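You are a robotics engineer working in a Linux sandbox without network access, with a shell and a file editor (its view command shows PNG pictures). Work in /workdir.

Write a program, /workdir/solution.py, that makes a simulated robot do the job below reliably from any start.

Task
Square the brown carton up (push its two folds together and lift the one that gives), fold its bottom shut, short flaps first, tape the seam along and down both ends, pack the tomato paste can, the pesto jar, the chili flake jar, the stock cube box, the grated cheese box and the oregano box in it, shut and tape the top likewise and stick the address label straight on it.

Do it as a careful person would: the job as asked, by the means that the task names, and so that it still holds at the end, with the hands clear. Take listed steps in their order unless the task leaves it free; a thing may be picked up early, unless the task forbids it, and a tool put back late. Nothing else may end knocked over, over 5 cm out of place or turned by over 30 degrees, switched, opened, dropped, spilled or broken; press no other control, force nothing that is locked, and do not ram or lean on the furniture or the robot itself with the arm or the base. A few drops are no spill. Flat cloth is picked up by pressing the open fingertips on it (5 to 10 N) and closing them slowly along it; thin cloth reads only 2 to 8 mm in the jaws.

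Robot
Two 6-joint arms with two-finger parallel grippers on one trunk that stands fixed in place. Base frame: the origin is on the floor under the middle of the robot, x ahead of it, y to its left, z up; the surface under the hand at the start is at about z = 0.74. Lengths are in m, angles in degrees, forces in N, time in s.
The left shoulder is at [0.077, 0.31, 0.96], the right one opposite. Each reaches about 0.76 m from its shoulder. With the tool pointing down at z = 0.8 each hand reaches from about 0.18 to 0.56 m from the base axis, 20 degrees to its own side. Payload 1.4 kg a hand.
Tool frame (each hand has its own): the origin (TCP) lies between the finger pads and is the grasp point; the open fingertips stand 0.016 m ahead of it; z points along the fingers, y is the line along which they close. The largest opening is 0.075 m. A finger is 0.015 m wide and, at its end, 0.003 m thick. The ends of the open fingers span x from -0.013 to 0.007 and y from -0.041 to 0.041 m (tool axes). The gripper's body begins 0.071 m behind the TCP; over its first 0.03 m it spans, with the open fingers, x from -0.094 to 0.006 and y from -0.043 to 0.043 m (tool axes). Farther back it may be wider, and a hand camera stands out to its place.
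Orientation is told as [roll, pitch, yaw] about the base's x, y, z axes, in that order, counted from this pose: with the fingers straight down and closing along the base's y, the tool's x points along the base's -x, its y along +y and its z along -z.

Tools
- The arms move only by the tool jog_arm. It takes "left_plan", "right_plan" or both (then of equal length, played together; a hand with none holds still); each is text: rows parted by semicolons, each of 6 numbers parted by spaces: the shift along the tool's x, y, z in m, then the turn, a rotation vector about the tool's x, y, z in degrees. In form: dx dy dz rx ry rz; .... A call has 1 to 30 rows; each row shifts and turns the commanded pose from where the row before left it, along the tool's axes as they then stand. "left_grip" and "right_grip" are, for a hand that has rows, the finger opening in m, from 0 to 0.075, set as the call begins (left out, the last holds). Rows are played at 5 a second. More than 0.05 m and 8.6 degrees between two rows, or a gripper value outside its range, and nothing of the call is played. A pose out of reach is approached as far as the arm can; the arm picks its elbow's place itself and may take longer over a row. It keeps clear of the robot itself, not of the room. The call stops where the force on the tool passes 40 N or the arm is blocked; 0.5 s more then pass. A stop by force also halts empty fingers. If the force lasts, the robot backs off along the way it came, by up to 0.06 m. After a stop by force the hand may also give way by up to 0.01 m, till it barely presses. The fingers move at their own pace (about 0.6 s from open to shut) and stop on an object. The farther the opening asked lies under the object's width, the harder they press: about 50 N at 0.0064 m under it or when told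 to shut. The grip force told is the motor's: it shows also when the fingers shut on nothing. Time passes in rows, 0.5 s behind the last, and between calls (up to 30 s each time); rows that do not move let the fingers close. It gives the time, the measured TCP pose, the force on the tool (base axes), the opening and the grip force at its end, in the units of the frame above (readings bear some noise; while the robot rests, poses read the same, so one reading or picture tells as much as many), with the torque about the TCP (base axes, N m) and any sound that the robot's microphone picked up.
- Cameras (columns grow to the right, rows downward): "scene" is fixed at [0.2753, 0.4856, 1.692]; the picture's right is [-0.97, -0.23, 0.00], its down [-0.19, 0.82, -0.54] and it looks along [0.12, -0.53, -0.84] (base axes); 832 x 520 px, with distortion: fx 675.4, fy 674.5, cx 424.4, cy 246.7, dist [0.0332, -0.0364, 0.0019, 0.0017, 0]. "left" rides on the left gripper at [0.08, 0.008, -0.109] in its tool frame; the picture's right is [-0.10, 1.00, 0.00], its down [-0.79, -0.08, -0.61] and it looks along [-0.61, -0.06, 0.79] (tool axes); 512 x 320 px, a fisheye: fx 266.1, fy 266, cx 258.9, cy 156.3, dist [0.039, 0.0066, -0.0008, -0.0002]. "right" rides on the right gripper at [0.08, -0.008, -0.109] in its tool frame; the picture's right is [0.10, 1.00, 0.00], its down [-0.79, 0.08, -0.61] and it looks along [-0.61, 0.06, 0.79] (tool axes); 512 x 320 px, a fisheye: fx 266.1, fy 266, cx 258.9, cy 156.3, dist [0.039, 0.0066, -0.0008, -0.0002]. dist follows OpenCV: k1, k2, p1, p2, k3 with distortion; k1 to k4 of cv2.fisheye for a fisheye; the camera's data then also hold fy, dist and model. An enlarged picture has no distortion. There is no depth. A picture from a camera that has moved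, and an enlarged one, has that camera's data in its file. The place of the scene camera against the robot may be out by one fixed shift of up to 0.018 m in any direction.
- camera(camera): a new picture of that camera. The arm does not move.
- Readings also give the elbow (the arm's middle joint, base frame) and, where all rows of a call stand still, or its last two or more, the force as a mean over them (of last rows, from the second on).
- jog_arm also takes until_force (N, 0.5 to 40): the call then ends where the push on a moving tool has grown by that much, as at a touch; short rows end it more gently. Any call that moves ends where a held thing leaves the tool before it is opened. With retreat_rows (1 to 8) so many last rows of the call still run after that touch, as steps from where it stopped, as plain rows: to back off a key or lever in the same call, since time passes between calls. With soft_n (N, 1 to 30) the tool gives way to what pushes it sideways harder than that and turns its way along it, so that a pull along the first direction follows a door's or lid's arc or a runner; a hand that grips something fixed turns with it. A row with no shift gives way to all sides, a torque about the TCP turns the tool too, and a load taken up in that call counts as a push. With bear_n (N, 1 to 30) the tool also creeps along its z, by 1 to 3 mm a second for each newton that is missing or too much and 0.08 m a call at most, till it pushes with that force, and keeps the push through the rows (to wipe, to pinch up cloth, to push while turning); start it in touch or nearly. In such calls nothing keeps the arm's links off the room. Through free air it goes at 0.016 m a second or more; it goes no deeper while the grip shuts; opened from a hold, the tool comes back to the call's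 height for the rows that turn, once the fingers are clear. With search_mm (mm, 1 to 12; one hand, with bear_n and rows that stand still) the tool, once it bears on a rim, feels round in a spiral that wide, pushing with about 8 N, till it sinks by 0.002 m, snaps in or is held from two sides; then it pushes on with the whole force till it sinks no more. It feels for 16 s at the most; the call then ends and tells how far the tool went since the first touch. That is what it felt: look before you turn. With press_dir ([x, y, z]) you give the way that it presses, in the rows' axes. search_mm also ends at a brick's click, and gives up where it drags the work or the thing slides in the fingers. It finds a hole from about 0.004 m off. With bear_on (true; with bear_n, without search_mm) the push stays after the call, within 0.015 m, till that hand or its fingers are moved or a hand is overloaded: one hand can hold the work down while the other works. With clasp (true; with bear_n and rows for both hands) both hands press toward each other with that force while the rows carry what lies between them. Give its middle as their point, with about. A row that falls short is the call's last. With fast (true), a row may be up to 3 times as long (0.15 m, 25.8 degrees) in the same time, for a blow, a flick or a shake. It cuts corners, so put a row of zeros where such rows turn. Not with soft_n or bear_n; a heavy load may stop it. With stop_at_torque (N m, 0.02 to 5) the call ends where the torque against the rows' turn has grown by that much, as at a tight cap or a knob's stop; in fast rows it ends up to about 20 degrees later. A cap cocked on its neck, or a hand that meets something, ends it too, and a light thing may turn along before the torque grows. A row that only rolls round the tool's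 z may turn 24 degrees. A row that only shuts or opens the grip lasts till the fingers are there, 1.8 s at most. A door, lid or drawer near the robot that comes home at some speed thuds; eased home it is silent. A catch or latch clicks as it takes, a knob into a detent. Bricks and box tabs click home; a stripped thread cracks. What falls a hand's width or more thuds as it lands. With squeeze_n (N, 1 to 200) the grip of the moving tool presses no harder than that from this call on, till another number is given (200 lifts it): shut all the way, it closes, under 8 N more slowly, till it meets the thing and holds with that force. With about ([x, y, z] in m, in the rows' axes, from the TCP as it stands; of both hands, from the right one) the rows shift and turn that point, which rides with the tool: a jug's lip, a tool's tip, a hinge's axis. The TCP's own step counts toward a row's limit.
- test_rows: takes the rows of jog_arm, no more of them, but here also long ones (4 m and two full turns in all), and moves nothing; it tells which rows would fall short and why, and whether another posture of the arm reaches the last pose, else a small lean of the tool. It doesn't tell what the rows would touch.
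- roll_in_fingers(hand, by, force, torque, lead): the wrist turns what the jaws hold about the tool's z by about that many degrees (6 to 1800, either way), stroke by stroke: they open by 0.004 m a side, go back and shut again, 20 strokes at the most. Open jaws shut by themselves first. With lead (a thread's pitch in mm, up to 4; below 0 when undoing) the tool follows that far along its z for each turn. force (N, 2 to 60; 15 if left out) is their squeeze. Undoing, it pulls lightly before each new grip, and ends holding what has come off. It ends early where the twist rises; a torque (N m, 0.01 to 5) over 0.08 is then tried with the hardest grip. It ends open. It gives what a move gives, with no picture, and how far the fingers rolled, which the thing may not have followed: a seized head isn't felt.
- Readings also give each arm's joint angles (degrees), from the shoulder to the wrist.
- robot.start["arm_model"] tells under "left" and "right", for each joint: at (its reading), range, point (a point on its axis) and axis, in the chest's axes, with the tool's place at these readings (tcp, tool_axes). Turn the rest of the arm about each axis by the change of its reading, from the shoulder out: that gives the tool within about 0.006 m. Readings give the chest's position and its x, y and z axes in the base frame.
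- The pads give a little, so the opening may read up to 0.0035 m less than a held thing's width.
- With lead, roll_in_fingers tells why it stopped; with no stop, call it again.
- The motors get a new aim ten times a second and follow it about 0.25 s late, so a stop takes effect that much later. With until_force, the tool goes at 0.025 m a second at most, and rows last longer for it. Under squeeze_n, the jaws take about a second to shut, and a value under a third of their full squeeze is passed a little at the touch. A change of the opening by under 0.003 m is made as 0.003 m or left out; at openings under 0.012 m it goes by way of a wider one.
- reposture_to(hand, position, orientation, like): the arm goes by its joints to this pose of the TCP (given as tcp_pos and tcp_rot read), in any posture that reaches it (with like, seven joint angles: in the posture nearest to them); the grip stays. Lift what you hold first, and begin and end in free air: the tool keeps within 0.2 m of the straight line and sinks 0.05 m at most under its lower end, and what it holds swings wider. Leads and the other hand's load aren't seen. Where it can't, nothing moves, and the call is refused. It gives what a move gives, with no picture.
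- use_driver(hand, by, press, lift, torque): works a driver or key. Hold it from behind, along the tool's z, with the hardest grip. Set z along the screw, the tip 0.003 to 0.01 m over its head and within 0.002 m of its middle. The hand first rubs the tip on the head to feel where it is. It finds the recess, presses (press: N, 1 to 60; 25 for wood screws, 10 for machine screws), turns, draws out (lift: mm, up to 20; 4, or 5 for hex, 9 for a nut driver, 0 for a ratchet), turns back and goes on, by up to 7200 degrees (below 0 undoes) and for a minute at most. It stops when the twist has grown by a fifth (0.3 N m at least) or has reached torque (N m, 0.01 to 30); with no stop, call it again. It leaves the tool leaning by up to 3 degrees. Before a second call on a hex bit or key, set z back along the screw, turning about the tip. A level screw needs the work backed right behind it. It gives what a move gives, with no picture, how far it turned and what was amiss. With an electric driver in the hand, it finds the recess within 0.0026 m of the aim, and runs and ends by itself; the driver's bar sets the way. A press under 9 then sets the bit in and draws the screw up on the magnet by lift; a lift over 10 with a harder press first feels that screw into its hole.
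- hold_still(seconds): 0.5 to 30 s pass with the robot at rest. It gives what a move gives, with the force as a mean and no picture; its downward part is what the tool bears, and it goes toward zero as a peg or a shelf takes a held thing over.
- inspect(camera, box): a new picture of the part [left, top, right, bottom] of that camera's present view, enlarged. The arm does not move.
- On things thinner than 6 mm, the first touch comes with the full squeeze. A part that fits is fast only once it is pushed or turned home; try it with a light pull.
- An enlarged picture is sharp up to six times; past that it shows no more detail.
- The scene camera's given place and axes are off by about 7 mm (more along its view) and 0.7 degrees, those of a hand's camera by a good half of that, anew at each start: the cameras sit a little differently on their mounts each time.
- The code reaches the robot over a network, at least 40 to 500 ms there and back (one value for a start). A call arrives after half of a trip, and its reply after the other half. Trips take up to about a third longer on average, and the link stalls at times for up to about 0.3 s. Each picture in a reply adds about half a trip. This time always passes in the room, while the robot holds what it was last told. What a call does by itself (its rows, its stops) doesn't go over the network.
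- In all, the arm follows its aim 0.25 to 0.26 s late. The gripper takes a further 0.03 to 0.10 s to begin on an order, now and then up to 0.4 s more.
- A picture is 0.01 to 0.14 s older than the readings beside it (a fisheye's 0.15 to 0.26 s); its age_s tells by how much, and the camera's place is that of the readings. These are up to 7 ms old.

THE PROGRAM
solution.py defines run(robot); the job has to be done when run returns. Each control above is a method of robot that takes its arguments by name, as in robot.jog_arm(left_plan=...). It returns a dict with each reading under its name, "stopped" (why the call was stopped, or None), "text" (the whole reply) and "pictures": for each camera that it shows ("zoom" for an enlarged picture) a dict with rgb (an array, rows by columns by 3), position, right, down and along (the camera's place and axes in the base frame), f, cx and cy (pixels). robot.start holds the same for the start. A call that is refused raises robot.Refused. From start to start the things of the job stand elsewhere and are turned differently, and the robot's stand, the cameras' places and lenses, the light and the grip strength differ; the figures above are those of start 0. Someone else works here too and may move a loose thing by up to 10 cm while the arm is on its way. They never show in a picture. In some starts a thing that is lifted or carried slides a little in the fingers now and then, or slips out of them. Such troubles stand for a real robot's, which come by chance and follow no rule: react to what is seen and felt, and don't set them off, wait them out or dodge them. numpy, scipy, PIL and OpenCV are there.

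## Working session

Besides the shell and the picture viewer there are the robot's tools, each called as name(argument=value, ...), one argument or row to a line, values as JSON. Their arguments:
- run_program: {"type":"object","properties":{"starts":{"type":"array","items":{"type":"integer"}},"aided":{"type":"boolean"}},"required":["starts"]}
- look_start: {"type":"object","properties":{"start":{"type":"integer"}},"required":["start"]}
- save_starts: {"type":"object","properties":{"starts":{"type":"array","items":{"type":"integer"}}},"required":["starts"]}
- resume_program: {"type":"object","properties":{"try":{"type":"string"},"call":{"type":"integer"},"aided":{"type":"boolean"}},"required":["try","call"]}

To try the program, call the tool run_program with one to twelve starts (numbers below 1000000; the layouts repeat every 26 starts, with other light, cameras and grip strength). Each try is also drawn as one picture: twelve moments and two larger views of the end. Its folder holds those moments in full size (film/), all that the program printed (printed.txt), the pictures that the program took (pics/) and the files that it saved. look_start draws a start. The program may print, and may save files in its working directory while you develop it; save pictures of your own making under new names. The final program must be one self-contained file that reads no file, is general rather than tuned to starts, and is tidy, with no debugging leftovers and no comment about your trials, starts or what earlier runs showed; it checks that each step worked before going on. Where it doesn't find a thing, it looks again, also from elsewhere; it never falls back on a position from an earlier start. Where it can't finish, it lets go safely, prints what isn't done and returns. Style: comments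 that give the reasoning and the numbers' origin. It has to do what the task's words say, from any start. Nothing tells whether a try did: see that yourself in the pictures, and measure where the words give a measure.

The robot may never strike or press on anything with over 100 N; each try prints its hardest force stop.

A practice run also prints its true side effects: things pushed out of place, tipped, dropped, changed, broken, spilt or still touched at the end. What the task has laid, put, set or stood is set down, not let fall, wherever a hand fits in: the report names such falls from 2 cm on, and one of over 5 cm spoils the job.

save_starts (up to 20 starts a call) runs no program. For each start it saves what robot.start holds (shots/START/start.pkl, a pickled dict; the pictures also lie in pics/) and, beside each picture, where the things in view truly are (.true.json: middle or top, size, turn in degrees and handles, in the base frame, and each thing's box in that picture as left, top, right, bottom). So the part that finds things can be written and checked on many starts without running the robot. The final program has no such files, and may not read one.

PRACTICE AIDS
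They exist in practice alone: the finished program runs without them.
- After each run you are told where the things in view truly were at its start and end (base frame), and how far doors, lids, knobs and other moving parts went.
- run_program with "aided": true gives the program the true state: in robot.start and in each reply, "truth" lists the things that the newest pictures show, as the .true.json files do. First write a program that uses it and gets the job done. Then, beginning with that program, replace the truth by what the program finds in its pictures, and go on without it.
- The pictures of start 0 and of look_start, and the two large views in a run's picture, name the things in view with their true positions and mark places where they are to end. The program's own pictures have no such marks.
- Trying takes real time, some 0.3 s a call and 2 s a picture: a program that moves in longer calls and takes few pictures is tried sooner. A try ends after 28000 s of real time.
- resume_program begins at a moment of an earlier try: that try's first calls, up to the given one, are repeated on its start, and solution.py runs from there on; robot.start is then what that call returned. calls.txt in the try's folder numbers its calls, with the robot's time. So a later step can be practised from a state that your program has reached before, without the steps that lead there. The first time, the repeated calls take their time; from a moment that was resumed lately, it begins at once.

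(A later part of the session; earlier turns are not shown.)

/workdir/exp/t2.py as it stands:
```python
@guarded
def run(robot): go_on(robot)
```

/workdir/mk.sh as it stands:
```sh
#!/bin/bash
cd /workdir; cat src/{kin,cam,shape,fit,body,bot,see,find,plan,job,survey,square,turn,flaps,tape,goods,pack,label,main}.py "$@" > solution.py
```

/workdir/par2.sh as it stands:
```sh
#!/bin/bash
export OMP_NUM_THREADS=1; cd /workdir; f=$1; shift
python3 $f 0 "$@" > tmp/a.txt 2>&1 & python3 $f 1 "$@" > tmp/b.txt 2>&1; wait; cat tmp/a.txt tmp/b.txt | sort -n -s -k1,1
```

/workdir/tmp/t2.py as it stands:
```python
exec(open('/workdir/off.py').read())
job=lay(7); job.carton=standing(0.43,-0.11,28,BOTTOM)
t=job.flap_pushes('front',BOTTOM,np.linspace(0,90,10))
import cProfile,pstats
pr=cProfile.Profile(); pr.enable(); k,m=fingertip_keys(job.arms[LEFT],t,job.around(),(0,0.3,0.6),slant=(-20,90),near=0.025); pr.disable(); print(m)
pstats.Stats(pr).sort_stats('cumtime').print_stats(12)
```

resume_program(
  try="109_start100",
  call=158,
  aided=true,
)

```text
start 100: the program ran to its end; ended at 558 s after 93 calls; force stops 0; side effects: none; picture: runs/118_start100/film.png
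truly, at the start (base frame, m): brown carton middle [0.527, 0.022, 0.742], turned -102.0 degrees; tomato paste can middle [0.45, 0.368, 0.78], turned -95.0 degrees; brown carton inside top [0.483, 0.031, 0.828], turned -102.0 degrees; pesto jar middle [0.548, 0.369, 0.782], turned -90.0 degrees; chili flake jar middle [0.646, 0.37, 0.784], turned -85.0 degrees; stock cube box middle [0.451, 0.268, 0.764], turned -91.0 degrees; grated cheese box middle [0.549, 0.269, 0.778], turned -86.0 degrees; oregano box middle [0.647, 0.27, 0.774], turned -92.0 degrees; address label middle [0.624, -0.358, 0.815], turned -74.0 degrees; brown carton back bottom flap middle [0.399, -0.124, 0.752], turned to 0.0 degrees (shut 90.0, open 0.0); brown carton right bottom flap middle [0.395, -0.159, 0.745], turned to -0.0 degrees (shut 90.0, open 0.0); brown carton front bottom flap middle [0.435, 0.042, 0.742], turned to 0.0 degrees (shut 90.0, open 0.0); brown carton left bottom flap middle [0.447, 0.075, 0.749], turned to 0.0 degrees (shut 90.0, open 0.0); brown carton back wall middle [0.491, -0.144, 0.752], turned to 178.0 degrees (shut 90.0, open 0.0); brown carton left wall middle [0.535, 0.056, 0.749], turned to 2.0 degrees (shut 90.0, open 0.0); brown carton back top flap middle [0.582, -0.164, 0.752], turned to 0.0 degrees (shut 90.0, open 0.0)
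truly, at the end (base frame, m): brown carton middle [0.421, -0.169, 0.876], turned -53.0 degrees; tomato paste can middle [0.45, 0.368, 0.78], turned -95.0 degrees; brown carton inside top [0.49, -0.117, 0.921], turned -53.0 degrees; pesto jar middle [0.548, 0.369, 0.782], turned -90.0 degrees; chili flake jar middle [0.646, 0.37, 0.784], turned -85.0 degrees; stock cube box middle [0.451, 0.268, 0.764], turned -91.0 degrees; grated cheese box middle [0.549, 0.269, 0.778], turned -86.0 degrees; oregano box middle [0.647, 0.27, 0.774], turned -92.0 degrees; address label middle [0.624, -0.358, 0.815], turned -74.0 degrees; red tape gun middle [0.471, -0.464, 0.778], turned 85.0 degrees; brown carton front bottom flap middle [0.455, -0.143, 0.927], turned to 90.2 degrees (shut 90.0, open 0.0); packing board middle [0.468, -0.464, 0.744], turned -94.0 degrees; brown carton right bottom flap middle [0.54, -0.182, 0.923], turned to 89.9 degrees (shut 90.0, open 0.0); brown carton right wall middle [0.565, -0.218, 0.876], turned to 87.7 degrees (shut 90.0, open 0.0); brown carton front top flap middle [0.421, -0.168, 0.783], turned to 1.3 degrees (shut 90.0, open 0.0); goods board middle [0.548, 0.319, 0.744], turned -90.0 degrees
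truly, parts that move: brown carton back bottom flap turns from 90 (shut) to 0 (open) degrees: 0 at the start, 0 to 90.3 on the way, 90.2 at the end; brown carton right bottom flap turns from 90 (shut) to 0 (open) degrees: -0 at the start, -0 to 90.2 on the way, 89.9 at the end; brown carton front bottom flap turns from 90 (shut) to 0 (open) degrees: 0 at the start, 0 to 90.3 on the way, 90.2 at the end; brown carton left bottom flap turns from 90 (shut) to 0 (open) degrees: 0 at the start, 0 to 90.2 on the way, 89.9 at the end; brown carton back wall turns from 90 (shut) to 0 (open) degrees: 178 at the start, 92.2 to 178 on the way, 92.3 at the end; brown carton left wall turns from 90 (shut) to 0 (open) degrees: 2 at the start, 2 to 87.8 on the way, 87.7 at the end; brown carton back top flap turns from 90 (shut) to 0 (open) degrees: 0 at the start, 0 to 0 on the way, 0 at the end; brown carton right wall turns from 90 (shut) to 0 (open) degrees: 87.8 at the start, 87.7 to 87.8 on the way, 87.7 at the end
```

```bash
cd /workdir && cut -c1-300 runs/118_start100/out.txt | head -50
```

```text
resume 109_start100/ck_377.80_0.3710.pkl 1.03
[tape 70]162 tape (0.495,-0.113,36.7) 0.95
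[glance 71 73 d-1,1][glance gun 0 d0,0][glance gun -2 d0,0][glance gun -4 d0,0][glance gun -3 d0,0]<233 snap>244 LOOK94 116,83 k1 494,-119,37 sh88 90,90,90,90/2,0,0,1 
246 tape end 1 (0.974)
249 tape end 1 (0.38)
== 6 tape the bottom: call 250 t 556 cpu 5
END
```

```bash
cd /workdir && cat tmp/q4.py; grep -n "def lay" -A16 off.py | head -30; time ./par2.sh tmp/q4.py 2 22 | cut -c1-700
```

```text
exec(open('/workdir/dry.py').read())
def trace(what,job,*a):
    if what=='note' and a[0]=='slide': print('S%.1f'%a[2])
    elif what=='note' and len(a)==3 and isinstance(a[2],float) and np.shape(a[1])==(3,) and a[2]>0 and a[0]!='pack_next': print('%s%.1f'%(a[0][:2],a[2]))
dry(lambda job:through(job,1,99))
9:def layout_truth(n):
10-    if n==7: return pickle.load(open('/workdir/runs/033_start7/ck_survey.pkl','rb'))[1]['truth']
11-    return json.load(open(glob.glob('/workdir/runs/07[89]_start%d/truth.json'%n)[0]))
12:def lay(n,empty=False):
13-    class R: start=pickle.load(open(f'/workdir/shots/{n}/start.pkl','rb'))
14-    job=Job(R); T=job.T=layout_truth(n); job.things={}; g=T['goods board']['centre']
15-    job.table_edge=EDGE.get(n,5*round((g[0]-0.205)*20))/100
16-    for k,name in (('goods board','goods board'),('packing board','gun board'),('label feeder','feeder')):
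17-        if k in T: t=T[k]; job.things[name]=box(t['centre'],t['size'],t['yaw'])
18-    for k in GOODS: job.things[k]=pose(T[k]['centre'],rot(Z,T[k]['yaw'])),half_of(k)
19-    t=T['red tape gun']; job.gun=pose(vec(*t['centre'])+rot(Z,t['yaw']-90)@vec(0.0164,-0.049,-0.006),rot(Z,t['yaw']-180)@DOWN); job.things.update(gun_solids(job.gun))
20-    t=T['address label']; job.label=pose(t['centre'],rot(Z,t['yaw']+90))@pose((-0.057,0,0)); job.things['label']=job.label@pose((0.015,0,0)),vec(0.015,0.038,0.002)
21-    c=T.get('carton leaflet',dict(centre=[job.table_edge+0.575,g[1]-0.3],yaw=-90))
22-    job.things['card']=(pose([*c['centre'][:2],TABLE],rot(Z,c['yaw']+90))@pose([-0.096,0,0],rot(Y,25))@pose([0.02,0,0.15]),vec(0.02,0.22,0.15))
23-    c=T['brown carton']; job.carton=Carton(vec(*c['centre'][:2],c['yaw']+90)-0.085*rot(Z,c['yaw']+90)[:,1])
24-    g=job.things['gun board']; job.things['wall']=wall_at(min(-0.66,apply(g[0],g[1]*CORNERS)[:,1].min()-0.05))
25-    if empty: job.things={'card':box((1.2,0,0.9),(0.1,0.1,0.1))}; job.table_edge=0.2
26-    return job
27-def plot(job,cartons=(),label='',S=400):
28-    im=np.full((int(0.75*S),int(1.3*S),3),255,np.uint8)
2 op0.7 ti0.7 fo0.5 S0.7 fo0.8 ta1.0 ti1.8 ti0.7 fo1.0 S0.8 cl0.8 S1.0 ta1.0 st0.9 45s
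22 op0.7 ti0.7 fo0.5 S0.8 fo0.6 ta0.9 ti0.3 S1.5 ti2.0 ti0.7 fo1.4 S0.7 cl0.9 S0.7 ta0.7 st0.9 47s
real	0m47.332s
user	1m31.988s
sys	0m0.541s
```

```bash
cd /workdir && ./mk.sh exp/dev2.py exp/t2.py && cp -r src tmp/src_119
```

```text
(no output)
```

run_program(
  starts=[126,127,132,134,138,110,111,113,124,120],
)

```text
start 126: the program ran to its end; ended at 1353 s after 703 calls; force stops 0; side effects: none; picture: runs/119_start126/film.png
truly, at the start (base frame, m): brown carton middle [0.527, 0.022, 0.742], turned -102.0 degrees; tomato paste can middle [0.45, 0.368, 0.78], turned -95.0 degrees; brown carton inside top [0.483, 0.031, 0.828], turned -102.0 degrees; pesto jar middle [0.548, 0.369, 0.782], turned -90.0 degrees; chili flake jar middle [0.646, 0.37, 0.784], turned -85.0 degrees; stock cube box middle [0.451, 0.268, 0.764], turned -91.0 degrees; grated cheese box middle [0.549, 0.269, 0.778], turned -86.0 degrees; oregano box middle [0.647, 0.27, 0.774], turned -92.0 degrees; address label middle [0.624, -0.358, 0.815], turned -74.0 degrees; brown carton back bottom flap middle [0.399, -0.124, 0.752], turned to 0.0 degrees (shut 90.0, open 0.0); brown carton right bottom flap middle [0.395, -0.159, 0.745], turned to -0.0 degrees (shut 90.0, open 0.0); brown carton front bottom flap middle [0.435, 0.042, 0.742], turned to 0.0 degrees (shut 90.0, open 0.0); brown carton left bottom flap middle [0.447, 0.075, 0.749], turned to 0.0 degrees (shut 90.0, open 0.0); brown carton back wall middle [0.491, -0.144, 0.752], turned to 178.0 degrees (shut 90.0, open 0.0); goods board middle [0.548, 0.319, 0.744], turned -90.0 degrees; brown carton left wall middle [0.535, 0.056, 0.749], turned to 2.0 degrees (shut 90.0, open 0.0)
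truly, at the end (base frame, m): brown carton middle [0.618, -0.064, 0.792], turned -73.0 degrees; address label middle [0.493, -0.099, 0.845], turned 16.0 degrees; red tape gun middle [0.475, -0.467, 0.778], turned 85.0 degrees; packing board middle [0.468, -0.464, 0.744], turned -94.0 degrees; goods board middle [0.548, 0.319, 0.744], turned -90.0 degrees; brown carton right top flap middle [0.558, -0.166, 0.839], turned to 89.9 degrees (shut 90.0, open 0.0); brown carton back top flap middle [0.494, -0.104, 0.843], turned to 90.1 degrees (shut 90.0, open 0.0); brown carton back wall middle [0.453, -0.117, 0.792], turned to 91.1 degrees (shut 90.0, open 0.0); brown carton right wall middle [0.571, -0.207, 0.792], turned to 88.9 degrees (shut 90.0, open 0.0)
truly, parts that move: brown carton back bottom flap turns from 90 (shut) to 0 (open) degrees: 0 at the start, 0 to 90.3 on the way, 90 at the end; brown carton right bottom flap turns from 90 (shut) to 0 (open) degrees: -0 at the start, -0 to 146 on the way, 89.7 at the end; brown carton front bottom flap turns from 90 (shut) to 0 (open) degrees: 0 at the start, 0 to 90.3 on the way, 90 at the end; brown carton left bottom flap turns from 90 (shut) to 0 (open) degrees: 0 at the start, -0.4 to 145.3 on the way, 89.7 at the end; brown carton back wall turns from 90 (shut) to 0 (open) degrees: 178 at the start, 45 to 178 on the way, 91.1 at the end; brown carton left wall turns from 90 (shut) to 0 (open) degrees: 2 at the start, 2 to 135 on the way, 88.9 at the end; brown carton right wall turns from 90 (shut) to 0 (open) degrees: 2 at the start, 2 to 135 on the way, 88.9 at the end; brown carton left top flap turns from 90 (shut) to 0 (open) degrees: 0 at the start, -0.8 to 106.6 on the way, 89.9 at the end

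start 127: the program ran to its end; ended at 1271 s after 607 calls; force stops 0; side effects: none; picture: runs/119_start127/film.png
truly, at the start (base frame, m): brown carton middle [0.411, 0.076, 0.742], turned -108.0 degrees; tomato paste can middle [0.462, 0.297, 0.78], turned 91.0 degrees; brown carton inside top [0.369, 0.09, 0.828], turned -108.0 degrees; pesto jar middle [0.364, 0.286, 0.782], turned 96.0 degrees; chili flake jar middle [0.267, 0.276, 0.784], turned 101.0 degrees; stock cube box middle [0.451, 0.396, 0.764], turned 95.0 degrees; grated cheese box middle [0.354, 0.386, 0.778], turned 100.0 degrees; oregano box middle [0.256, 0.375, 0.774], turned 94.0 degrees; address label middle [0.5, -0.342, 0.815], turned -70.0 degrees; brown carton back bottom flap middle [0.27, -0.056, 0.752], turned to 0.0 degrees (shut 90.0, open 0.0); brown carton right bottom flap middle [0.262, -0.091, 0.745], turned to -0.0 degrees (shut 90.0, open 0.0); brown carton back wall middle [0.359, -0.085, 0.752], turned to 178.0 degrees (shut 90.0, open 0.0); brown carton front bottom flap middle [0.322, 0.105, 0.742], turned to 0.0 degrees (shut 90.0, open 0.0); brown carton left bottom flap middle [0.337, 0.137, 0.749], turned to 0.0 degrees (shut 90.0, open 0.0); brown carton back top flap middle [0.448, -0.114, 0.752], turned to 0.0 degrees (shut 90.0, open 0.0); brown carton left wall middle [0.422, 0.11, 0.749], turned to 2.0 degrees (shut 90.0, open 0.0)
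truly, at the end (base frame, m): brown carton middle [0.397, -0.13, 0.793], turned -135.0 degrees; pesto jar middle [0.359, 0.036, 0.78], turned -46.0 degrees; chili flake jar middle [0.313, -0.002, 0.783], turned -124.0 degrees; stock cube box middle [0.283, -0.098, 0.762], turned -141.0 degrees; grated cheese box middle [0.268, -0.048, 0.776], turned -135.0 degrees; address label middle [0.5, -0.342, 0.815], turned -70.0 degrees; brown carton front top flap middle [0.398, -0.13, 0.886], turned to -1.3 degrees (shut 90.0, open 0.0); brown carton left top flap middle [0.395, -0.011, 0.859], turned to 62.4 degrees (shut 90.0, open 0.0); brown carton left wall middle [0.422, 0.016, 0.792], turned to 88.5 degrees (shut 90.0, open 0.0); brown carton right top flap middle [0.275, -0.127, 0.858], turned to 64.4 degrees (shut 90.0, open 0.0); brown carton back top flap middle [0.273, -0.009, 0.886], turned to 1.0 degrees (shut 90.0, open 0.0); label feeder middle [0.525, -0.333, 0.777], turned -70.0 degrees; brown carton right wall middle [0.248, -0.155, 0.792], turned to 88.5 degrees (shut 90.0, open 0.0); brown carton back wall middle [0.272, -0.009, 0.792], turned to 91.5 degrees (shut 90.0, open 0.0); brown carton right bottom flap middle [0.278, -0.124, 0.746], turned to 89.7 degrees (shut 90.0, open 0.0); red tape gun middle [0.338, -0.483, 0.778], turned 90.0 degrees
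truly, parts that move: brown carton back bottom flap turns from 90 (shut) to 0 (open) degrees: 0 at the start, 0 to 90.3 on the way, 89.9 at the end; brown carton right bottom flap turns from 90 (shut) to 0 (open) degrees: -0 at the start, -0 to 144.4 on the way, 89.7 at the end; brown carton back wall turns from 90 (shut) to 0 (open) degrees: 178 at the start, 45 to 178 on the way, 91.5 at the end; brown carton front bottom flap turns from 90 (shut) to 0 (open) degrees: 0 at the start, 0 to 90.3 on the way, 90 at the end; brown carton left bottom flap turns from 90 (shut) to 0 (open) degrees: 0 at the start, -1.5 to 146.6 on the way, 89.7 at the end; brown carton back top flap turns from 90 (shut) to 0 (open) degrees: 0 at the start, 0 to 1.2 on the way, 1 at the end; brown carton left wall turns from 90 (shut) to 0 (open) degrees: 2 at the start, 2 to 135 on the way, 88.5 at the end; brown carton left top flap turns from 90 (shut) to 0 (open) degrees: 0 at the start, -0.1 to 106.6 on the way, 62.4 at the end

start 132: the program ran to its end; ended at 1205 s after 568 calls; force stops 1, the hardest at 41 N; side effects: none; picture: runs/119_start132/film.png
truly, at the start (base frame, m): brown carton middle [0.483, -0.138, 0.742], turned -103.0 degrees; tomato paste can middle [0.68, 0.115, 0.78], turned 79.0 degrees; brown carton inside top [0.439, -0.129, 0.828], turned -103.0 degrees; pesto jar middle [0.583, 0.125, 0.782], turned 84.0 degrees; chili flake jar middle [0.485, 0.134, 0.784], turned 89.0 degrees; stock cube box middle [0.69, 0.215, 0.764], turned 83.0 degrees; grated cheese box middle [0.592, 0.224, 0.778], turned 88.0 degrees; oregano box middle [0.495, 0.234, 0.774], turned 82.0 degrees; address label middle [0.614, -0.492, 0.815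], turned -85.0 degrees; brown carton back bottom flap middle [0.354, -0.284, 0.752], turned to 0.0 degrees (shut 90.0, open 0.0); brown carton front bottom flap middle [0.391, -0.118, 0.742], turned to 0.0 degrees (shut 90.0, open 0.0); brown carton left bottom flap middle [0.403, -0.084, 0.749], turned to 0.0 degrees (shut 90.0, open 0.0); brown carton right bottom flap middle [0.35, -0.319, 0.745], turned to -0.0 degrees (shut 90.0, open 0.0); brown carton back wall middle [0.446, -0.304, 0.752], turned to 178.0 degrees (shut 90.0, open 0.0); brown carton left wall middle [0.491, -0.104, 0.749], turned to 2.0 degrees (shut 90.0, open 0.0); brown carton right wall middle [0.438, -0.339, 0.745], turned to 2.0 degrees (shut 90.0, open 0.0)
truly, at the end (base frame, m): brown carton middle [0.493, -0.045, 0.792], turned -92.0 degrees; tomato paste can middle [0.607, -0.001, 0.771], turned 79.0 degrees; pesto jar middle [0.583, 0.125, 0.782], turned 84.0 degrees; chili flake jar middle [0.49, 0.144, 0.784], turned 88.0 degrees; stock cube box middle [0.705, 0.212, 0.764], turned 86.0 degrees; grated cheese box middle [0.563, 0.227, 0.778], turned 90.0 degrees; oregano box middle [0.495, 0.234, 0.774], turned 82.0 degrees; address label middle [0.614, -0.492, 0.815], turned -85.0 degrees; brown carton left top flap middle [0.41, 0.079, 0.883], turned to 1.2 degrees (shut 90.0, open 0.0); brown carton back top flap middle [0.321, -0.039, 0.887], turned to 1.1 degrees (shut 90.0, open 0.0); brown carton left wall middle [0.41, 0.08, 0.793], turned to 90.1 degrees (shut 90.0, open 0.0); brown carton back wall middle [0.32, -0.039, 0.793], turned to 89.9 degrees (shut 90.0, open 0.0); brown carton left bottom flap middle [0.408, 0.037, 0.746], turned to 89.7 degrees (shut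 90.0, open 0.0); brown carton front top flap middle [0.493, -0.045, 0.886], turned to 0.4 degrees (shut 90.0, open 0.0); brown carton back bottom flap middle [0.363, -0.04, 0.742], turned to 89.7 degrees (shut 90.0, open 0.0); red tape gun middle [0.418, -0.549, 0.778], turned 95.0 degrees
truly, parts that move: brown carton back bottom flap turns from 90 (shut) to 0 (open) degrees: 0 at the start, -0.6 to 90.3 on the way, 89.7 at the end; brown carton front bottom flap turns from 90 (shut) to 0 (open) degrees: 0 at the start, -1.1 to 90.3 on the way, 90 at the end; brown carton left bottom flap turns from 90 (shut) to 0 (open) degrees: 0 at the start, -1.2 to 147 on the way, 89.7 at the end; brown carton right bottom flap turns from 90 (shut) to 0 (open) degrees: -0 at the start, -0 to 148.3 on the way, 89.7 at the end; brown carton back wall turns from 90 (shut) to 0 (open) degrees: 178 at the start, 45 to 178 on the way, 89.9 at the end; brown carton left wall turns from 90 (shut) to 0 (open) degrees: 2 at the start, 2 to 135 on the way, 90.1 at the end; brown carton right wall turns from 90 (shut) to 0 (open) degrees: 2 at the start, 2 to 135 on the way, 90.1 at the end; brown carton right top flap turns from 90 (shut) to 0 (open) degrees: -0 at the start, -1.9 to -0 on the way, -0.8 at the end

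start 134: the program ran to its end; ended at 1437 s after 716 calls; force stops 0; side effects: none; picture: runs/119_start134/film.png
truly, at the start (base frame, m): brown carton middle [0.49, 0.06, 0.742], turned -90.0 degrees; tomato paste can middle [0.588, 0.262, 0.78], turned 90.0 degrees; brown carton inside top [0.445, 0.06, 0.828], turned -90.0 degrees; pesto jar middle [0.49, 0.254, 0.782], turned 95.0 degrees; chili flake jar middle [0.392, 0.246, 0.784], turned 100.0 degrees; stock cube box middle [0.58, 0.362, 0.764], turned 94.0 degrees; grated cheese box middle [0.482, 0.354, 0.778], turned 99.0 degrees; oregano box middle [0.384, 0.346, 0.774], turned 93.0 degrees; address label middle [0.604, -0.345, 0.815], turned -90.0 degrees; brown carton back bottom flap middle [0.396, -0.11, 0.752], turned to 0.0 degrees (shut 90.0, open 0.0); goods board middle [0.486, 0.304, 0.744], turned 95.0 degrees; brown carton left bottom flap middle [0.4, 0.095, 0.749], turned to 0.0 degrees (shut 90.0, open 0.0); brown carton front bottom flap middle [0.396, 0.06, 0.742], turned to 0.0 degrees (shut 90.0, open 0.0); brown carton back wall middle [0.49, -0.11, 0.752], turned to 178.0 degrees (shut 90.0, open 0.0); brown carton left wall middle [0.49, 0.095, 0.749], turned to 2.0 degrees (shut 90.0, open 0.0); brown carton back top flap middle [0.584, -0.11, 0.752], turned to 0.0 degrees (shut 90.0, open 0.0)
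truly, at the end (base frame, m): brown carton middle [0.569, -0.084, 0.792], turned -85.0 degrees; address label middle [0.443, -0.094, 0.846], turned 5.0 degrees; red tape gun middle [0.42, -0.438, 0.778], turned 89.0 degrees; packing board middle [0.42, -0.435, 0.744], turned -90.0 degrees; goods board middle [0.486, 0.304, 0.744], turned 95.0 degrees; brown carton right top flap middle [0.489, -0.174, 0.839], turned to 89.8 degrees (shut 90.0, open 0.0); brown carton right wall middle [0.494, -0.217, 0.792], turned to 87.8 degrees (shut 90.0, open 0.0); brown carton back top flap middle [0.44, -0.103, 0.843], turned to 90.0 degrees (shut 90.0, open 0.0); brown carton back wall middle [0.397, -0.107, 0.792], turned to 92.2 degrees (shut 90.0, open 0.0); label feeder middle [0.63, -0.345, 0.777], turned -90.0 degrees
truly, parts that move: brown carton back bottom flap turns from 90 (shut) to 0 (open) degrees: 0 at the start, 0 to 90.3 on the way, 90 at the end; brown carton left bottom flap turns from 90 (shut) to 0 (open) degrees: 0 at the start, -1.2 to 147 on the way, 89.7 at the end; brown carton front bottom flap turns from 90 (shut) to 0 (open) degrees: 0 at the start, 0 to 90.3 on the way, 90.1 at the end; brown carton back wall turns from 90 (shut) to 0 (open) degrees: 178 at the start, 45 to 178 on the way, 92.2 at the end; brown carton left wall turns from 90 (shut) to 0 (open) degrees: 2 at the start, 2 to 135 on the way, 87.8 at the end; brown carton back top flap turns from 90 (shut) to 0 (open) degrees: 0 at the start, 0 to 90.3 on the way, 90 at the end; brown carton right bottom flap turns from 90 (shut) to 0 (open) degrees: -0 at the start, -0.4 to 146.8 on the way, 89.7 at the end; brown carton right wall turns from 90 (shut) to 0 (open) degrees: 2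 at the start, 2 to 91.8 on the way, 87.8 at the end

start 138: the program ran to its end; ended at 977 s after 488 calls; force stops 0; side effects: none; picture: runs/119_start138/film.png
truly, at the start (base frame, m): brown carton middle [0.49, -0.107, 0.742], turned -98.0 degrees; tomato paste can middle [0.621, 0.135, 0.78], turned 86.0 degrees; brown carton inside top [0.446, -0.101, 0.828], turned -98.0 degrees; pesto jar middle [0.523, 0.133, 0.782], turned 91.0 degrees; chili flake jar middle [0.425, 0.131, 0.784], turned 96.0 degrees; stock cube box middle [0.618, 0.235, 0.764], turned 90.0 degrees; grated cheese box middle [0.52, 0.233, 0.778], turned 95.0 degrees; oregano box middle [0.422, 0.231, 0.774], turned 89.0 degrees; address label middle [0.568, -0.47, 0.815], turned -89.0 degrees; brown carton front bottom flap middle [0.397, -0.094, 0.742], turned to 0.0 degrees (shut 90.0, open 0.0); brown carton left bottom flap middle [0.406, -0.06, 0.749], turned to 0.0 degrees (shut 90.0, open 0.0); brown carton back bottom flap middle [0.374, -0.263, 0.752], turned to 0.0 degrees (shut 90.0, open 0.0); brown carton right bottom flap middle [0.374, -0.298, 0.745], turned to -0.0 degrees (shut 90.0, open 0.0); brown carton left wall middle [0.495, -0.072, 0.749], turned to 2.0 degrees (shut 90.0, open 0.0); brown carton back wall middle [0.467, -0.275, 0.752], turned to 178.0 degrees (shut 90.0, open 0.0); brown carton front top flap middle [0.583, -0.119, 0.742], turned to 0.0 degrees (shut 90.0, open 0.0)
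truly, at the end (base frame, m): brown carton middle [0.455, -0.056, 0.792], turned -77.0 degrees; tomato paste can middle [0.621, 0.135, 0.78], turned 86.0 degrees; brown carton inside top [0.371, -0.076, 0.748], turned -77.0 degrees; pesto jar middle [0.523, 0.133, 0.782], turned 91.0 degrees; chili flake jar middle [0.445, 0.157, 0.784], turned 102.0 degrees; stock cube box middle [0.618, 0.235, 0.764], turned 90.0 degrees; grated cheese box middle [0.52, 0.233, 0.778], turned 95.0 degrees; oregano box middle [0.422, 0.231, 0.774], turned 89.0 degrees; address label middle [0.568, -0.47, 0.815], turned -89.0 degrees; goods board middle [0.522, 0.183, 0.744], turned 91.0 degrees; brown carton right top flap middle [0.399, -0.194, 0.883], turned to 0.9 degrees (shut 90.0, open 0.0); brown carton back top flap middle [0.288, -0.097, 0.887], turned to 0.8 degrees (shut 90.0, open 0.0); brown carton left top flap middle [0.343, 0.042, 0.883], turned to 0.4 degrees (shut 90.0, open 0.0); brown carton left wall middle [0.343, 0.042, 0.793], turned to 89.4 degrees (shut 90.0, open 0.0); brown carton right wall middle [0.399, -0.195, 0.793], turned to 89.4 degrees (shut 90.0, open 0.0); blue t-shirt middle [0.697, 0.405, 0.784], its own corners (two of the hem, then the upper outer ends) [[0.809, 0.408, 0.743], [0.695, 0.405, 0.741], [0.797, 0.476, 0.741], [0.773, 0.345, 0.741]], the middle of its top edge [0.574, 0.436, 0.743], 12% lying open
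truly, parts that move: brown carton front bottom flap turns from 90 (shut) to 0 (open) degrees: 0 at the start, 0 to 90.3 on the way, 90 at the end; brown carton left bottom flap turns from 90 (shut) to 0 (open) degrees: 0 at the start, -1.1 to 146.3 on the way, 89.7 at the end; brown carton back bottom flap turns from 90 (shut) to 0 (open) degrees: 0 at the start, 0 to 90.3 on the way, 89.7 at the end; brown carton right bottom flap turns from 90 (shut) to 0 (open) degrees: -0 at the start, -0 to 147.4 on the way, 89.7 at the end; brown carton left wall turns from 90 (shut) to 0 (open) degrees: 2 at the start, 2 to 135.1 on the way, 89.4 at the end; brown carton back wall turns from 90 (shut) to 0 (open) degrees: 178 at the start, 45 to 178 on the way, 90.6 at the end; brown carton front top flap turns from 90 (shut) to 0 (open) degrees: 0 at the start, -0.1 to 1.2 on the way, 0.6 at the end; brown carton back top flap turns from 90 (shut) to 0 (open) degrees: 0 at the start, 0 to 0.9 on the way, 0.8 at the end

start 110: the program ran to its end; ended at 1445 s after 679 calls; force stops 0; side effects: none; picture: runs/119_start110/film.png
truly, at the start (base frame, m): brown carton middle [0.431, 0.081, 0.742], turned -86.0 degrees; tomato paste can middle [0.504, 0.274, 0.78], turned 80.0 degrees; brown carton inside top [0.387, 0.078, 0.828], turned -86.0 degrees; pesto jar middle [0.406, 0.282, 0.782], turned 85.0 degrees; chili flake jar middle [0.308, 0.289, 0.784], turned 90.0 degrees; stock cube box middle [0.512, 0.373, 0.764], turned 84.0 degrees; grated cheese box middle [0.414, 0.381, 0.778], turned 89.0 degrees; oregano box middle [0.316, 0.389, 0.774], turned 83.0 degrees; address label middle [0.564, -0.337, 0.815], turned -95.0 degrees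; goods board middle [0.41, 0.331, 0.744], turned 85.0 degrees; brown carton front bottom flap middle [0.338, 0.074, 0.742], turned to 0.0 degrees (shut 90.0, open 0.0); brown carton left bottom flap middle [0.339, 0.11, 0.749], turned to 0.0 degrees (shut 90.0, open 0.0); brown carton back bottom flap middle [0.349, -0.095, 0.752], turned to 0.0 degrees (shut 90.0, open 0.0); brown carton left wall middle [0.429, 0.116, 0.749], turned to 2.0 degrees (shut 90.0, open 0.0); brown carton back wall middle [0.443, -0.089, 0.752], turned to 178.0 degrees (shut 90.0, open 0.0); brown carton left top flap middle [0.519, 0.122, 0.749], turned to 0.0 degrees (shut 90.0, open 0.0)
truly, at the end (base frame, m): brown carton middle [0.614, -0.016, 0.792], turned -72.0 degrees; address label middle [0.497, -0.06, 0.845], turned 18.0 degrees; red tape gun middle [0.391, -0.49, 0.778], turned 75.0 degrees; packing board middle [0.39, -0.485, 0.744], turned -104.0 degrees; goods board middle [0.41, 0.331, 0.744], turned 85.0 degrees; label feeder middle [0.592, -0.344, 0.777], turned -96.0 degrees
truly, parts that move: brown carton front bottom flap turns from 90 (shut) to 0 (open) degrees: 0 at the start, -2.3 to 90.3 on the way, 90 at the end; brown carton left bottom flap turns from 90 (shut) to 0 (open) degrees: 0 at the start, 0 to 148.8 on the way, 89.7 at the end; brown carton back bottom flap turns from 90 (shut) to 0 (open) degrees: 0 at the start, -2.2 to 90.3 on the way, 90 at the end; brown carton left wall turns from 90 (shut) to 0 (open) degrees: 2 at the start, 2 to 135 on the way, 87.8 at the end; brown carton back wall turns from 90 (shut) to 0 (open) degrees: 178 at the start, 45 to 178 on the way, 92.2 at the end; brown carton left top flap turns from 90 (shut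) to 0 (open) degrees: 0 at the start, 0 to 106.6 on the way, 89.8 at the end; brown carton right bottom flap turns from 90 (shut) to 0 (open) degrees: -0 at the start, -0.3 to 147.7 on the way, 89.7 at the end; brown carton front top flap turns from 90 (shut) to 0 (open) degrees: 0 at the start, 0 to 90.3 on the way, 90.1 at the end

start 111: the program ran to its end; ended at 1396 s after 764 calls; force stops 0; side effects: none; picture: runs/119_start111/film.png
truly, at the start (base frame, m): brown carton middle [0.451, -0.115, 0.742], turned -85.0 degrees; tomato paste can middle [0.545, 0.136, 0.78], turned 83.0 degrees; brown carton inside top [0.407, -0.119, 0.828], turned -85.0 degrees; pesto jar middle [0.447, 0.14, 0.782], turned 88.0 degrees; chili flake jar middle [0.349, 0.143, 0.784], turned 93.0 degrees; stock cube box middle [0.548, 0.236, 0.764], turned 87.0 degrees; grated cheese box middle [0.45, 0.24, 0.778], turned 92.0 degrees; oregano box middle [0.352, 0.243, 0.774], turned 86.0 degrees; address label middle [0.608, -0.493, 0.815], turned -89.0 degrees; brown carton front bottom flap middle [0.357, -0.123, 0.742], turned to 0.0 degrees (shut 90.0, open 0.0); brown carton left bottom flap middle [0.358, -0.088, 0.749], turned to 0.0 degrees (shut 90.0, open 0.0); brown carton back bottom flap middle [0.373, -0.293, 0.752], turned to 0.0 degrees (shut 90.0, open 0.0); brown carton left wall middle [0.448, -0.08, 0.749], turned to 2.0 degrees (shut 90.0, open 0.0); brown carton back wall middle [0.467, -0.284, 0.752], turned to 178.0 degrees (shut 90.0, open 0.0); brown carton left top flap middle [0.537, -0.072, 0.749], turned to 0.0 degrees (shut 90.0, open 0.0); brown carton front top flap middle [0.544, -0.106, 0.742], turned to 0.0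 degrees (shut 90.0, open 0.0)
truly, at the end (base frame, m): brown carton middle [0.58, -0.112, 0.792], turned -88.0 degrees; address label middle [0.451, -0.116, 0.845], turned 3.0 degrees; red tape gun middle [0.406, -0.629, 0.778], turned 90.0 degrees; brown carton right top flap middle [0.497, -0.193, 0.839], turned to 89.8 degrees (shut 90.0, open 0.0); brown carton right wall middle [0.498, -0.236, 0.792], turned to 91.0 degrees (shut 90.0, open 0.0); packing board middle [0.403, -0.628, 0.744], turned -90.0 degrees; brown carton back top flap middle [0.45, -0.114, 0.843], turned to 90.1 degrees (shut 90.0, open 0.0); brown carton back wall middle [0.406, -0.116, 0.792], turned to 89.0 degrees (shut 90.0, open 0.0); goods board middle [0.448, 0.19, 0.744], turned 88.0 degrees; label feeder middle [0.634, -0.492, 0.777], turned -89.0 degrees; brown carton front top flap middle [0.537, -0.114, 0.843], turned to 90.1 degrees (shut 90.0, open 0.0); blue t-shirt middle [0.647, 0.405, 0.784], its own corners (two of the hem, then the upper outer ends) [[0.759, 0.408, 0.743], [0.645, 0.405, 0.741], [0.747, 0.476, 0.741], [0.723, 0.345, 0.741]], the middle of its top edge [0.524, 0.436, 0.743], 12% lying open
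truly, parts that move: brown carton front bottom flap turns from 90 (shut) to 0 (open) degrees: 0 at the start, -0.7 to 90.3 on the way, 90 at the end; brown carton left bottom flap turns from 90 (shut) to 0 (open) degrees: 0 at the start, -0.4 to 146.8 on the way, 89.7 at the end; brown carton back bottom flap turns from 90 (shut) to 0 (open) degrees: 0 at the start, -0.8 to 90.3 on the way, 90 at the end; brown carton left wall turns from 90 (shut) to 0 (open) degrees: 2 at the start, 2 to 135 on the way, 91 at the end; brown carton back wall turns from 90 (shut) to 0 (open) degrees: 178 at the start, 45 to 178 on the way, 89 at the end; brown carton left top flap turns from 90 (shut) to 0 (open) degrees: 0 at the start, 0 to 106.6 on the way, 89.8 at the end; brown carton front top flap turns from 90 (shut) to 0 (open) degrees: 0 at the start, 0 to 90.3 on the way, 90.1 at the end; brown carton back top flap turns from 90 (shut) to 0 (open) degrees: 0 at the start, 0 to 90.3 on the way, 90.1 at the end

start 113: the program ran to its end; ended at 1560 s after 690 calls; force stops 0; side effects: none; picture: runs/119_start113/film.png
truly, at the start (base frame, m): brown carton middle [0.481, -0.006, 0.742], turned -71.0 degrees; tomato paste can middle [0.365, 0.324, 0.78], turned -99.0 degrees; brown carton inside top [0.439, -0.02, 0.828], turned -71.0 degrees; pesto jar middle [0.463, 0.316, 0.782], turned -94.0 degrees; chili flake jar middle [0.56, 0.309, 0.784], turned -89.0 degrees; stock cube box middle [0.357, 0.224, 0.764], turned -95.0 degrees; grated cheese box middle [0.455, 0.217, 0.778], turned -90.0 degrees; oregano box middle [0.553, 0.209, 0.774], turned -96.0 degrees; address label middle [0.573, -0.379, 0.815], turned -72.0 degrees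; brown carton left bottom flap middle [0.384, -0.002, 0.749], turned to 0.0 degrees (shut 90.0, open 0.0); brown carton front bottom flap middle [0.392, -0.036, 0.742], turned to 0.0 degrees (shut 90.0, open 0.0); brown carton back bottom flap middle [0.447, -0.197, 0.752], turned to 0.0 degrees (shut 90.0, open 0.0); brown carton left wall middle [0.47, 0.027, 0.749], turned to 2.0 degrees (shut 90.0, open 0.0); brown carton back wall middle [0.536, -0.167, 0.752], turned to 178.0 degrees (shut 90.0, open 0.0); brown carton left top flap middle [0.555, 0.056, 0.749], turned to 0.0 degrees (shut 90.0, open 0.0); brown carton front top flap middle [0.57, 0.024, 0.742], turned to 0.0 degrees (shut 90.0, open 0.0)
truly, at the end (base frame, m): brown carton middle [0.584, -0.12, 0.792], turned -87.0 degrees; address label middle [0.455, -0.12, 0.845], turned 3.0 degrees; red tape gun middle [0.39, -0.481, 0.778], turned 74.0 degrees; packing board middle [0.389, -0.479, 0.744], turned -105.0 degrees; brown carton right top flap middle [0.502, -0.199, 0.839], turned to 89.8 degrees (shut 90.0, open 0.0); brown carton right wall middle [0.502, -0.242, 0.792], turned to 92.0 degrees (shut 90.0, open 0.0); goods board middle [0.459, 0.266, 0.744], turned -94.0 degrees; brown carton back top flap middle [0.453, -0.119, 0.843], turned to 90.0 degrees (shut 90.0, open 0.0); label feeder middle [0.597, -0.371, 0.777], turned -72.0 degrees; brown carton back wall middle [0.41, -0.121, 0.792], turned to 88.0 degrees (shut 90.0, open 0.0); brown carton front top flap middle [0.541, -0.121, 0.843], turned to 90.1 degrees (shut 90.0, open 0.0); blue t-shirt middle [0.648, 0.504, 0.784], its own corners (two of the hem, then the upper outer ends) [[0.759, 0.508, 0.743], [0.645, 0.505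, 0.741], [0.748, 0.575, 0.741], [0.723, 0.445, 0.741]], the middle of its top edge [0.525, 0.536, 0.743], 12% lying open
truly, parts that move: brown carton left bottom flap turns from 90 (shut) to 0 (open) degrees: 0 at the start, -1.3 to 148.4 on the way, 89.7 at the end; brown carton front bottom flap turns from 90 (shut) to 0 (open) degrees: 0 at the start, -0.9 to 90.3 on the way, 90 at the end; brown carton back bottom flap turns from 90 (shut) to 0 (open) degrees: 0 at the start, -0.7 to 90.3 on the way, 90 at the end; brown carton left wall turns from 90 (shut) to 0 (open) degrees: 2 at the start, 2 to 135 on the way, 92 at the end; brown carton back wall turns from 90 (shut) to 0 (open) degrees: 178 at the start, 45 to 178 on the way, 88 at the end; brown carton left top flap turns from 90 (shut) to 0 (open) degrees: 0 at the start, -0.7 to 106.6 on the way, 89.8 at the end; brown carton front top flap turns from 90 (shut) to 0 (open) degrees: 0 at the start, 0 to 90.3 on the way, 90.1 at the end; brown carton right bottom flap turns from 90 (shut) to 0 (open) degrees: -0 at the start, -0 to 146.1 on the way, 89.7 at the end

start 124: the program ran to its end; ended at 2827 s after 1483 calls; force stops 1, the hardest at 47 N; side effects: none; picture: runs/119_start124/film.png
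truly, at the start (base frame, m): brown carton middle [0.438, -0.092, 0.742], turned -64.0 degrees; tomato paste can middle [0.361, 0.218, 0.78], turned -93.0 degrees; brown carton inside top [0.398, -0.112, 0.828], turned -64.0 degrees; pesto jar middle [0.459, 0.221, 0.782], turned -88.0 degrees; chili flake jar middle [0.557, 0.224, 0.784], turned -83.0 degrees; stock cube box middle [0.364, 0.118, 0.764], turned -89.0 degrees; grated cheese box middle [0.462, 0.121, 0.778], turned -84.0 degrees; oregano box middle [0.56, 0.124, 0.774], turned -90.0 degrees; address label middle [0.604, -0.494, 0.815], turned -112.0 degrees; brown carton left bottom flap middle [0.342, -0.1, 0.749], turned to 0.0 degrees (shut 90.0, open 0.0); brown carton front bottom flap middle [0.354, -0.133, 0.742], turned to 0.0 degrees (shut 90.0, open 0.0); brown carton left wall middle [0.423, -0.061, 0.749], turned to 2.0 degrees (shut 90.0, open 0.0); brown carton back bottom flap middle [0.428, -0.286, 0.752], turned to 0.0 degrees (shut 90.0, open 0.0); brown carton left top flap middle [0.504, -0.022, 0.749], turned to 0.0 degrees (shut 90.0, open 0.0); brown carton back wall middle [0.512, -0.245, 0.752], turned to 178.0 degrees (shut 90.0, open 0.0); brown carton front top flap middle [0.523, -0.052, 0.742], turned to 0.0 degrees (shut 90.0, open 0.0)
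truly, at the end (base frame, m): brown carton middle [0.613, -0.071, 0.792], turned -81.0 degrees; tomato paste can middle [0.557, -0.003, 0.778], turned 61.0 degrees; pesto jar middle [0.497, -0.04, 0.78], turned -44.0 degrees; chili flake jar middle [0.502, -0.094, 0.778], turned 86.0 degrees; stock cube box middle [0.568, -0.149, 0.762], turned -74.0 degrees; grated cheese box middle [0.511, -0.159, 0.776], turned -88.0 degrees; oregano box middle [0.555, -0.072, 0.768], turned 100.0 degrees; address label middle [0.604, -0.494, 0.815], turned -112.0 degrees; brown carton left top flap middle [0.515, -0.007, 0.841], turned to 87.3 degrees (shut 90.0, open 0.0); brown carton right top flap middle [0.54, -0.162, 0.841], turned to 87.3 degrees (shut 90.0, open 0.0); brown carton front top flap middle [0.615, -0.07, 0.886], turned to -2.1 degrees (shut 90.0, open 0.0); brown carton back top flap middle [0.474, -0.093, 0.871], turned to 50.0 degrees (shut 90.0, open 0.0); brown carton right wall middle [0.547, -0.205, 0.792], turned to 89.9 degrees (shut 90.0, open 0.0); brown carton left wall middle [0.508, 0.036, 0.792], turned to 89.9 degrees (shut 90.0, open 0.0); brown carton right bottom flap middle [0.54, -0.162, 0.745], turned to 89.7 degrees (shut 90.0, open 0.0); brown carton left bottom flap middle [0.515, -0.007, 0.745], turned to 89.7 degrees (shut 90.0, open 0.0)
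truly, parts that move: brown carton left bottom flap turns from 90 (shut) to 0 (open) degrees: 0 at the start, -0.4 to 147.4 on the way, 89.7 at the end; brown carton front bottom flap turns from 90 (shut) to 0 (open) degrees: 0 at the start, 0 to 90.3 on the way, 90 at the end; brown carton left wall turns from 90 (shut) to 0 (open) degrees: 2 at the start, 2 to 135 on the way, 89.9 at the end; brown carton back bottom flap turns from 90 (shut) to 0 (open) degrees: 0 at the start, 0 to 90.3 on the way, 90 at the end; brown carton left top flap turns from 90 (shut) to 0 (open) degrees: 0 at the start, -0.5 to 106.6 on the way, 87.3 at the end; brown carton back wall turns from 90 (shut) to 0 (open) degrees: 178 at the start, 45 to 178 on the way, 90.1 at the end; brown carton front top flap turns from 90 (shut) to 0 (open) degrees: 0 at the start, -9.4 to 42.5 on the way, -2.1 at the end; brown carton right bottom flap turns from 90 (shut) to 0 (open) degrees: -0 at the start, -0 to 145.1 on the way, 89.7 at the end

start 120: the program ran to its end; ended at 1361 s after 741 calls; force stops 0; side effects: none; picture: runs/119_start120/film.png
truly, at the start (base frame, m): brown carton middle [0.509, -0.037, 0.742], turned -101.0 degrees; tomato paste can middle [0.38, 0.294, 0.78], turned -92.0 degrees; brown carton inside top [0.465, -0.029, 0.828], turned -101.0 degrees; pesto jar middle [0.477, 0.299, 0.782], turned -87.0 degrees; chili flake jar middle [0.575, 0.304, 0.784], turned -82.0 degrees; stock cube box middle [0.385, 0.194, 0.764], turned -88.0 degrees; grated cheese box middle [0.483, 0.199, 0.778], turned -83.0 degrees; oregano box middle [0.58, 0.204, 0.774], turned -89.0 degrees; address label middle [0.635, -0.377, 0.815], turned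 -104.0 degrees; goods board middle [0.48, 0.249, 0.744], turned -87.0 degrees; brown carton back bottom flap middle [0.385, -0.186, 0.752], turned to 0.0 degrees (shut 90.0, open 0.0); brown carton front bottom flap middle [0.417, -0.019, 0.742], turned to 0.0 degrees (shut 90.0, open 0.0); brown carton left bottom flap middle [0.428, 0.014, 0.749], turned to 0.0 degrees (shut 90.0, open 0.0); brown carton back wall middle [0.477, -0.204, 0.752], turned to 178.0 degrees (shut 90.0, open 0.0); brown carton left wall middle [0.516, -0.002, 0.749], turned to 2.0 degrees (shut 90.0, open 0.0); brown carton back top flap middle [0.57, -0.221, 0.752], turned to 0.0 degrees (shut 90.0, open 0.0)
truly, at the end (base frame, m): brown carton middle [0.607, -0.057, 0.792], turned -75.0 degrees; address label middle [0.485, -0.088, 0.845], turned 14.0 degrees; red tape gun middle [0.451, -0.522, 0.778], turned 104.0 degrees; packing board middle [0.451, -0.522, 0.744], turned -77.0 degrees; goods board middle [0.48, 0.249, 0.744], turned -87.0 degrees; brown carton right top flap middle [0.542, -0.158, 0.839], turned to 89.8 degrees (shut 90.0, open 0.0); brown carton right wall middle [0.554, -0.2, 0.792], turned to 87.8 degrees (shut 90.0, open 0.0); brown carton back top flap middle [0.482, -0.096, 0.843], turned to 90.1 degrees (shut 90.0, open 0.0); brown carton back wall middle [0.44, -0.107, 0.792], turned to 92.2 degrees (shut 90.0, open 0.0)
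truly, parts that move: brown carton back bottom flap turns from 90 (shut) to 0 (open) degrees: 0 at the start, -1.6 to 90.3 on the way, 90 at the end; brown carton front bottom flap turns from 90 (shut) to 0 (open) degrees: 0 at the start, -1.9 to 90.3 on the way, 90 at the end; brown carton left bottom flap turns from 90 (shut) to 0 (open) degrees: 0 at the start, -0.7 to 145.9 on the way, 89.7 at the end; brown carton back wall turns from 90 (shut) to 0 (open) degrees: 178 at the start, 45 to 178 on the way, 92.2 at the end; brown carton left wall turns from 90 (shut) to 0 (open) degrees: 2 at the start, 2 to 135 on the way, 87.8 at the end; brown carton back top flap turns from 90 (shut) to 0 (open) degrees: 0 at the start, 0 to 90.3 on the way, 90.1 at the end; brown carton right bottom flap turns from 90 (shut) to 0 (open) degrees: -0 at the start, -0 to 147.4 on the way, 89.7 at the end; brown carton right wall turns from 90 (shut) to 0 (open) degrees: 2 at the start, 2 to 135 on the way, 87.8 at the end
```

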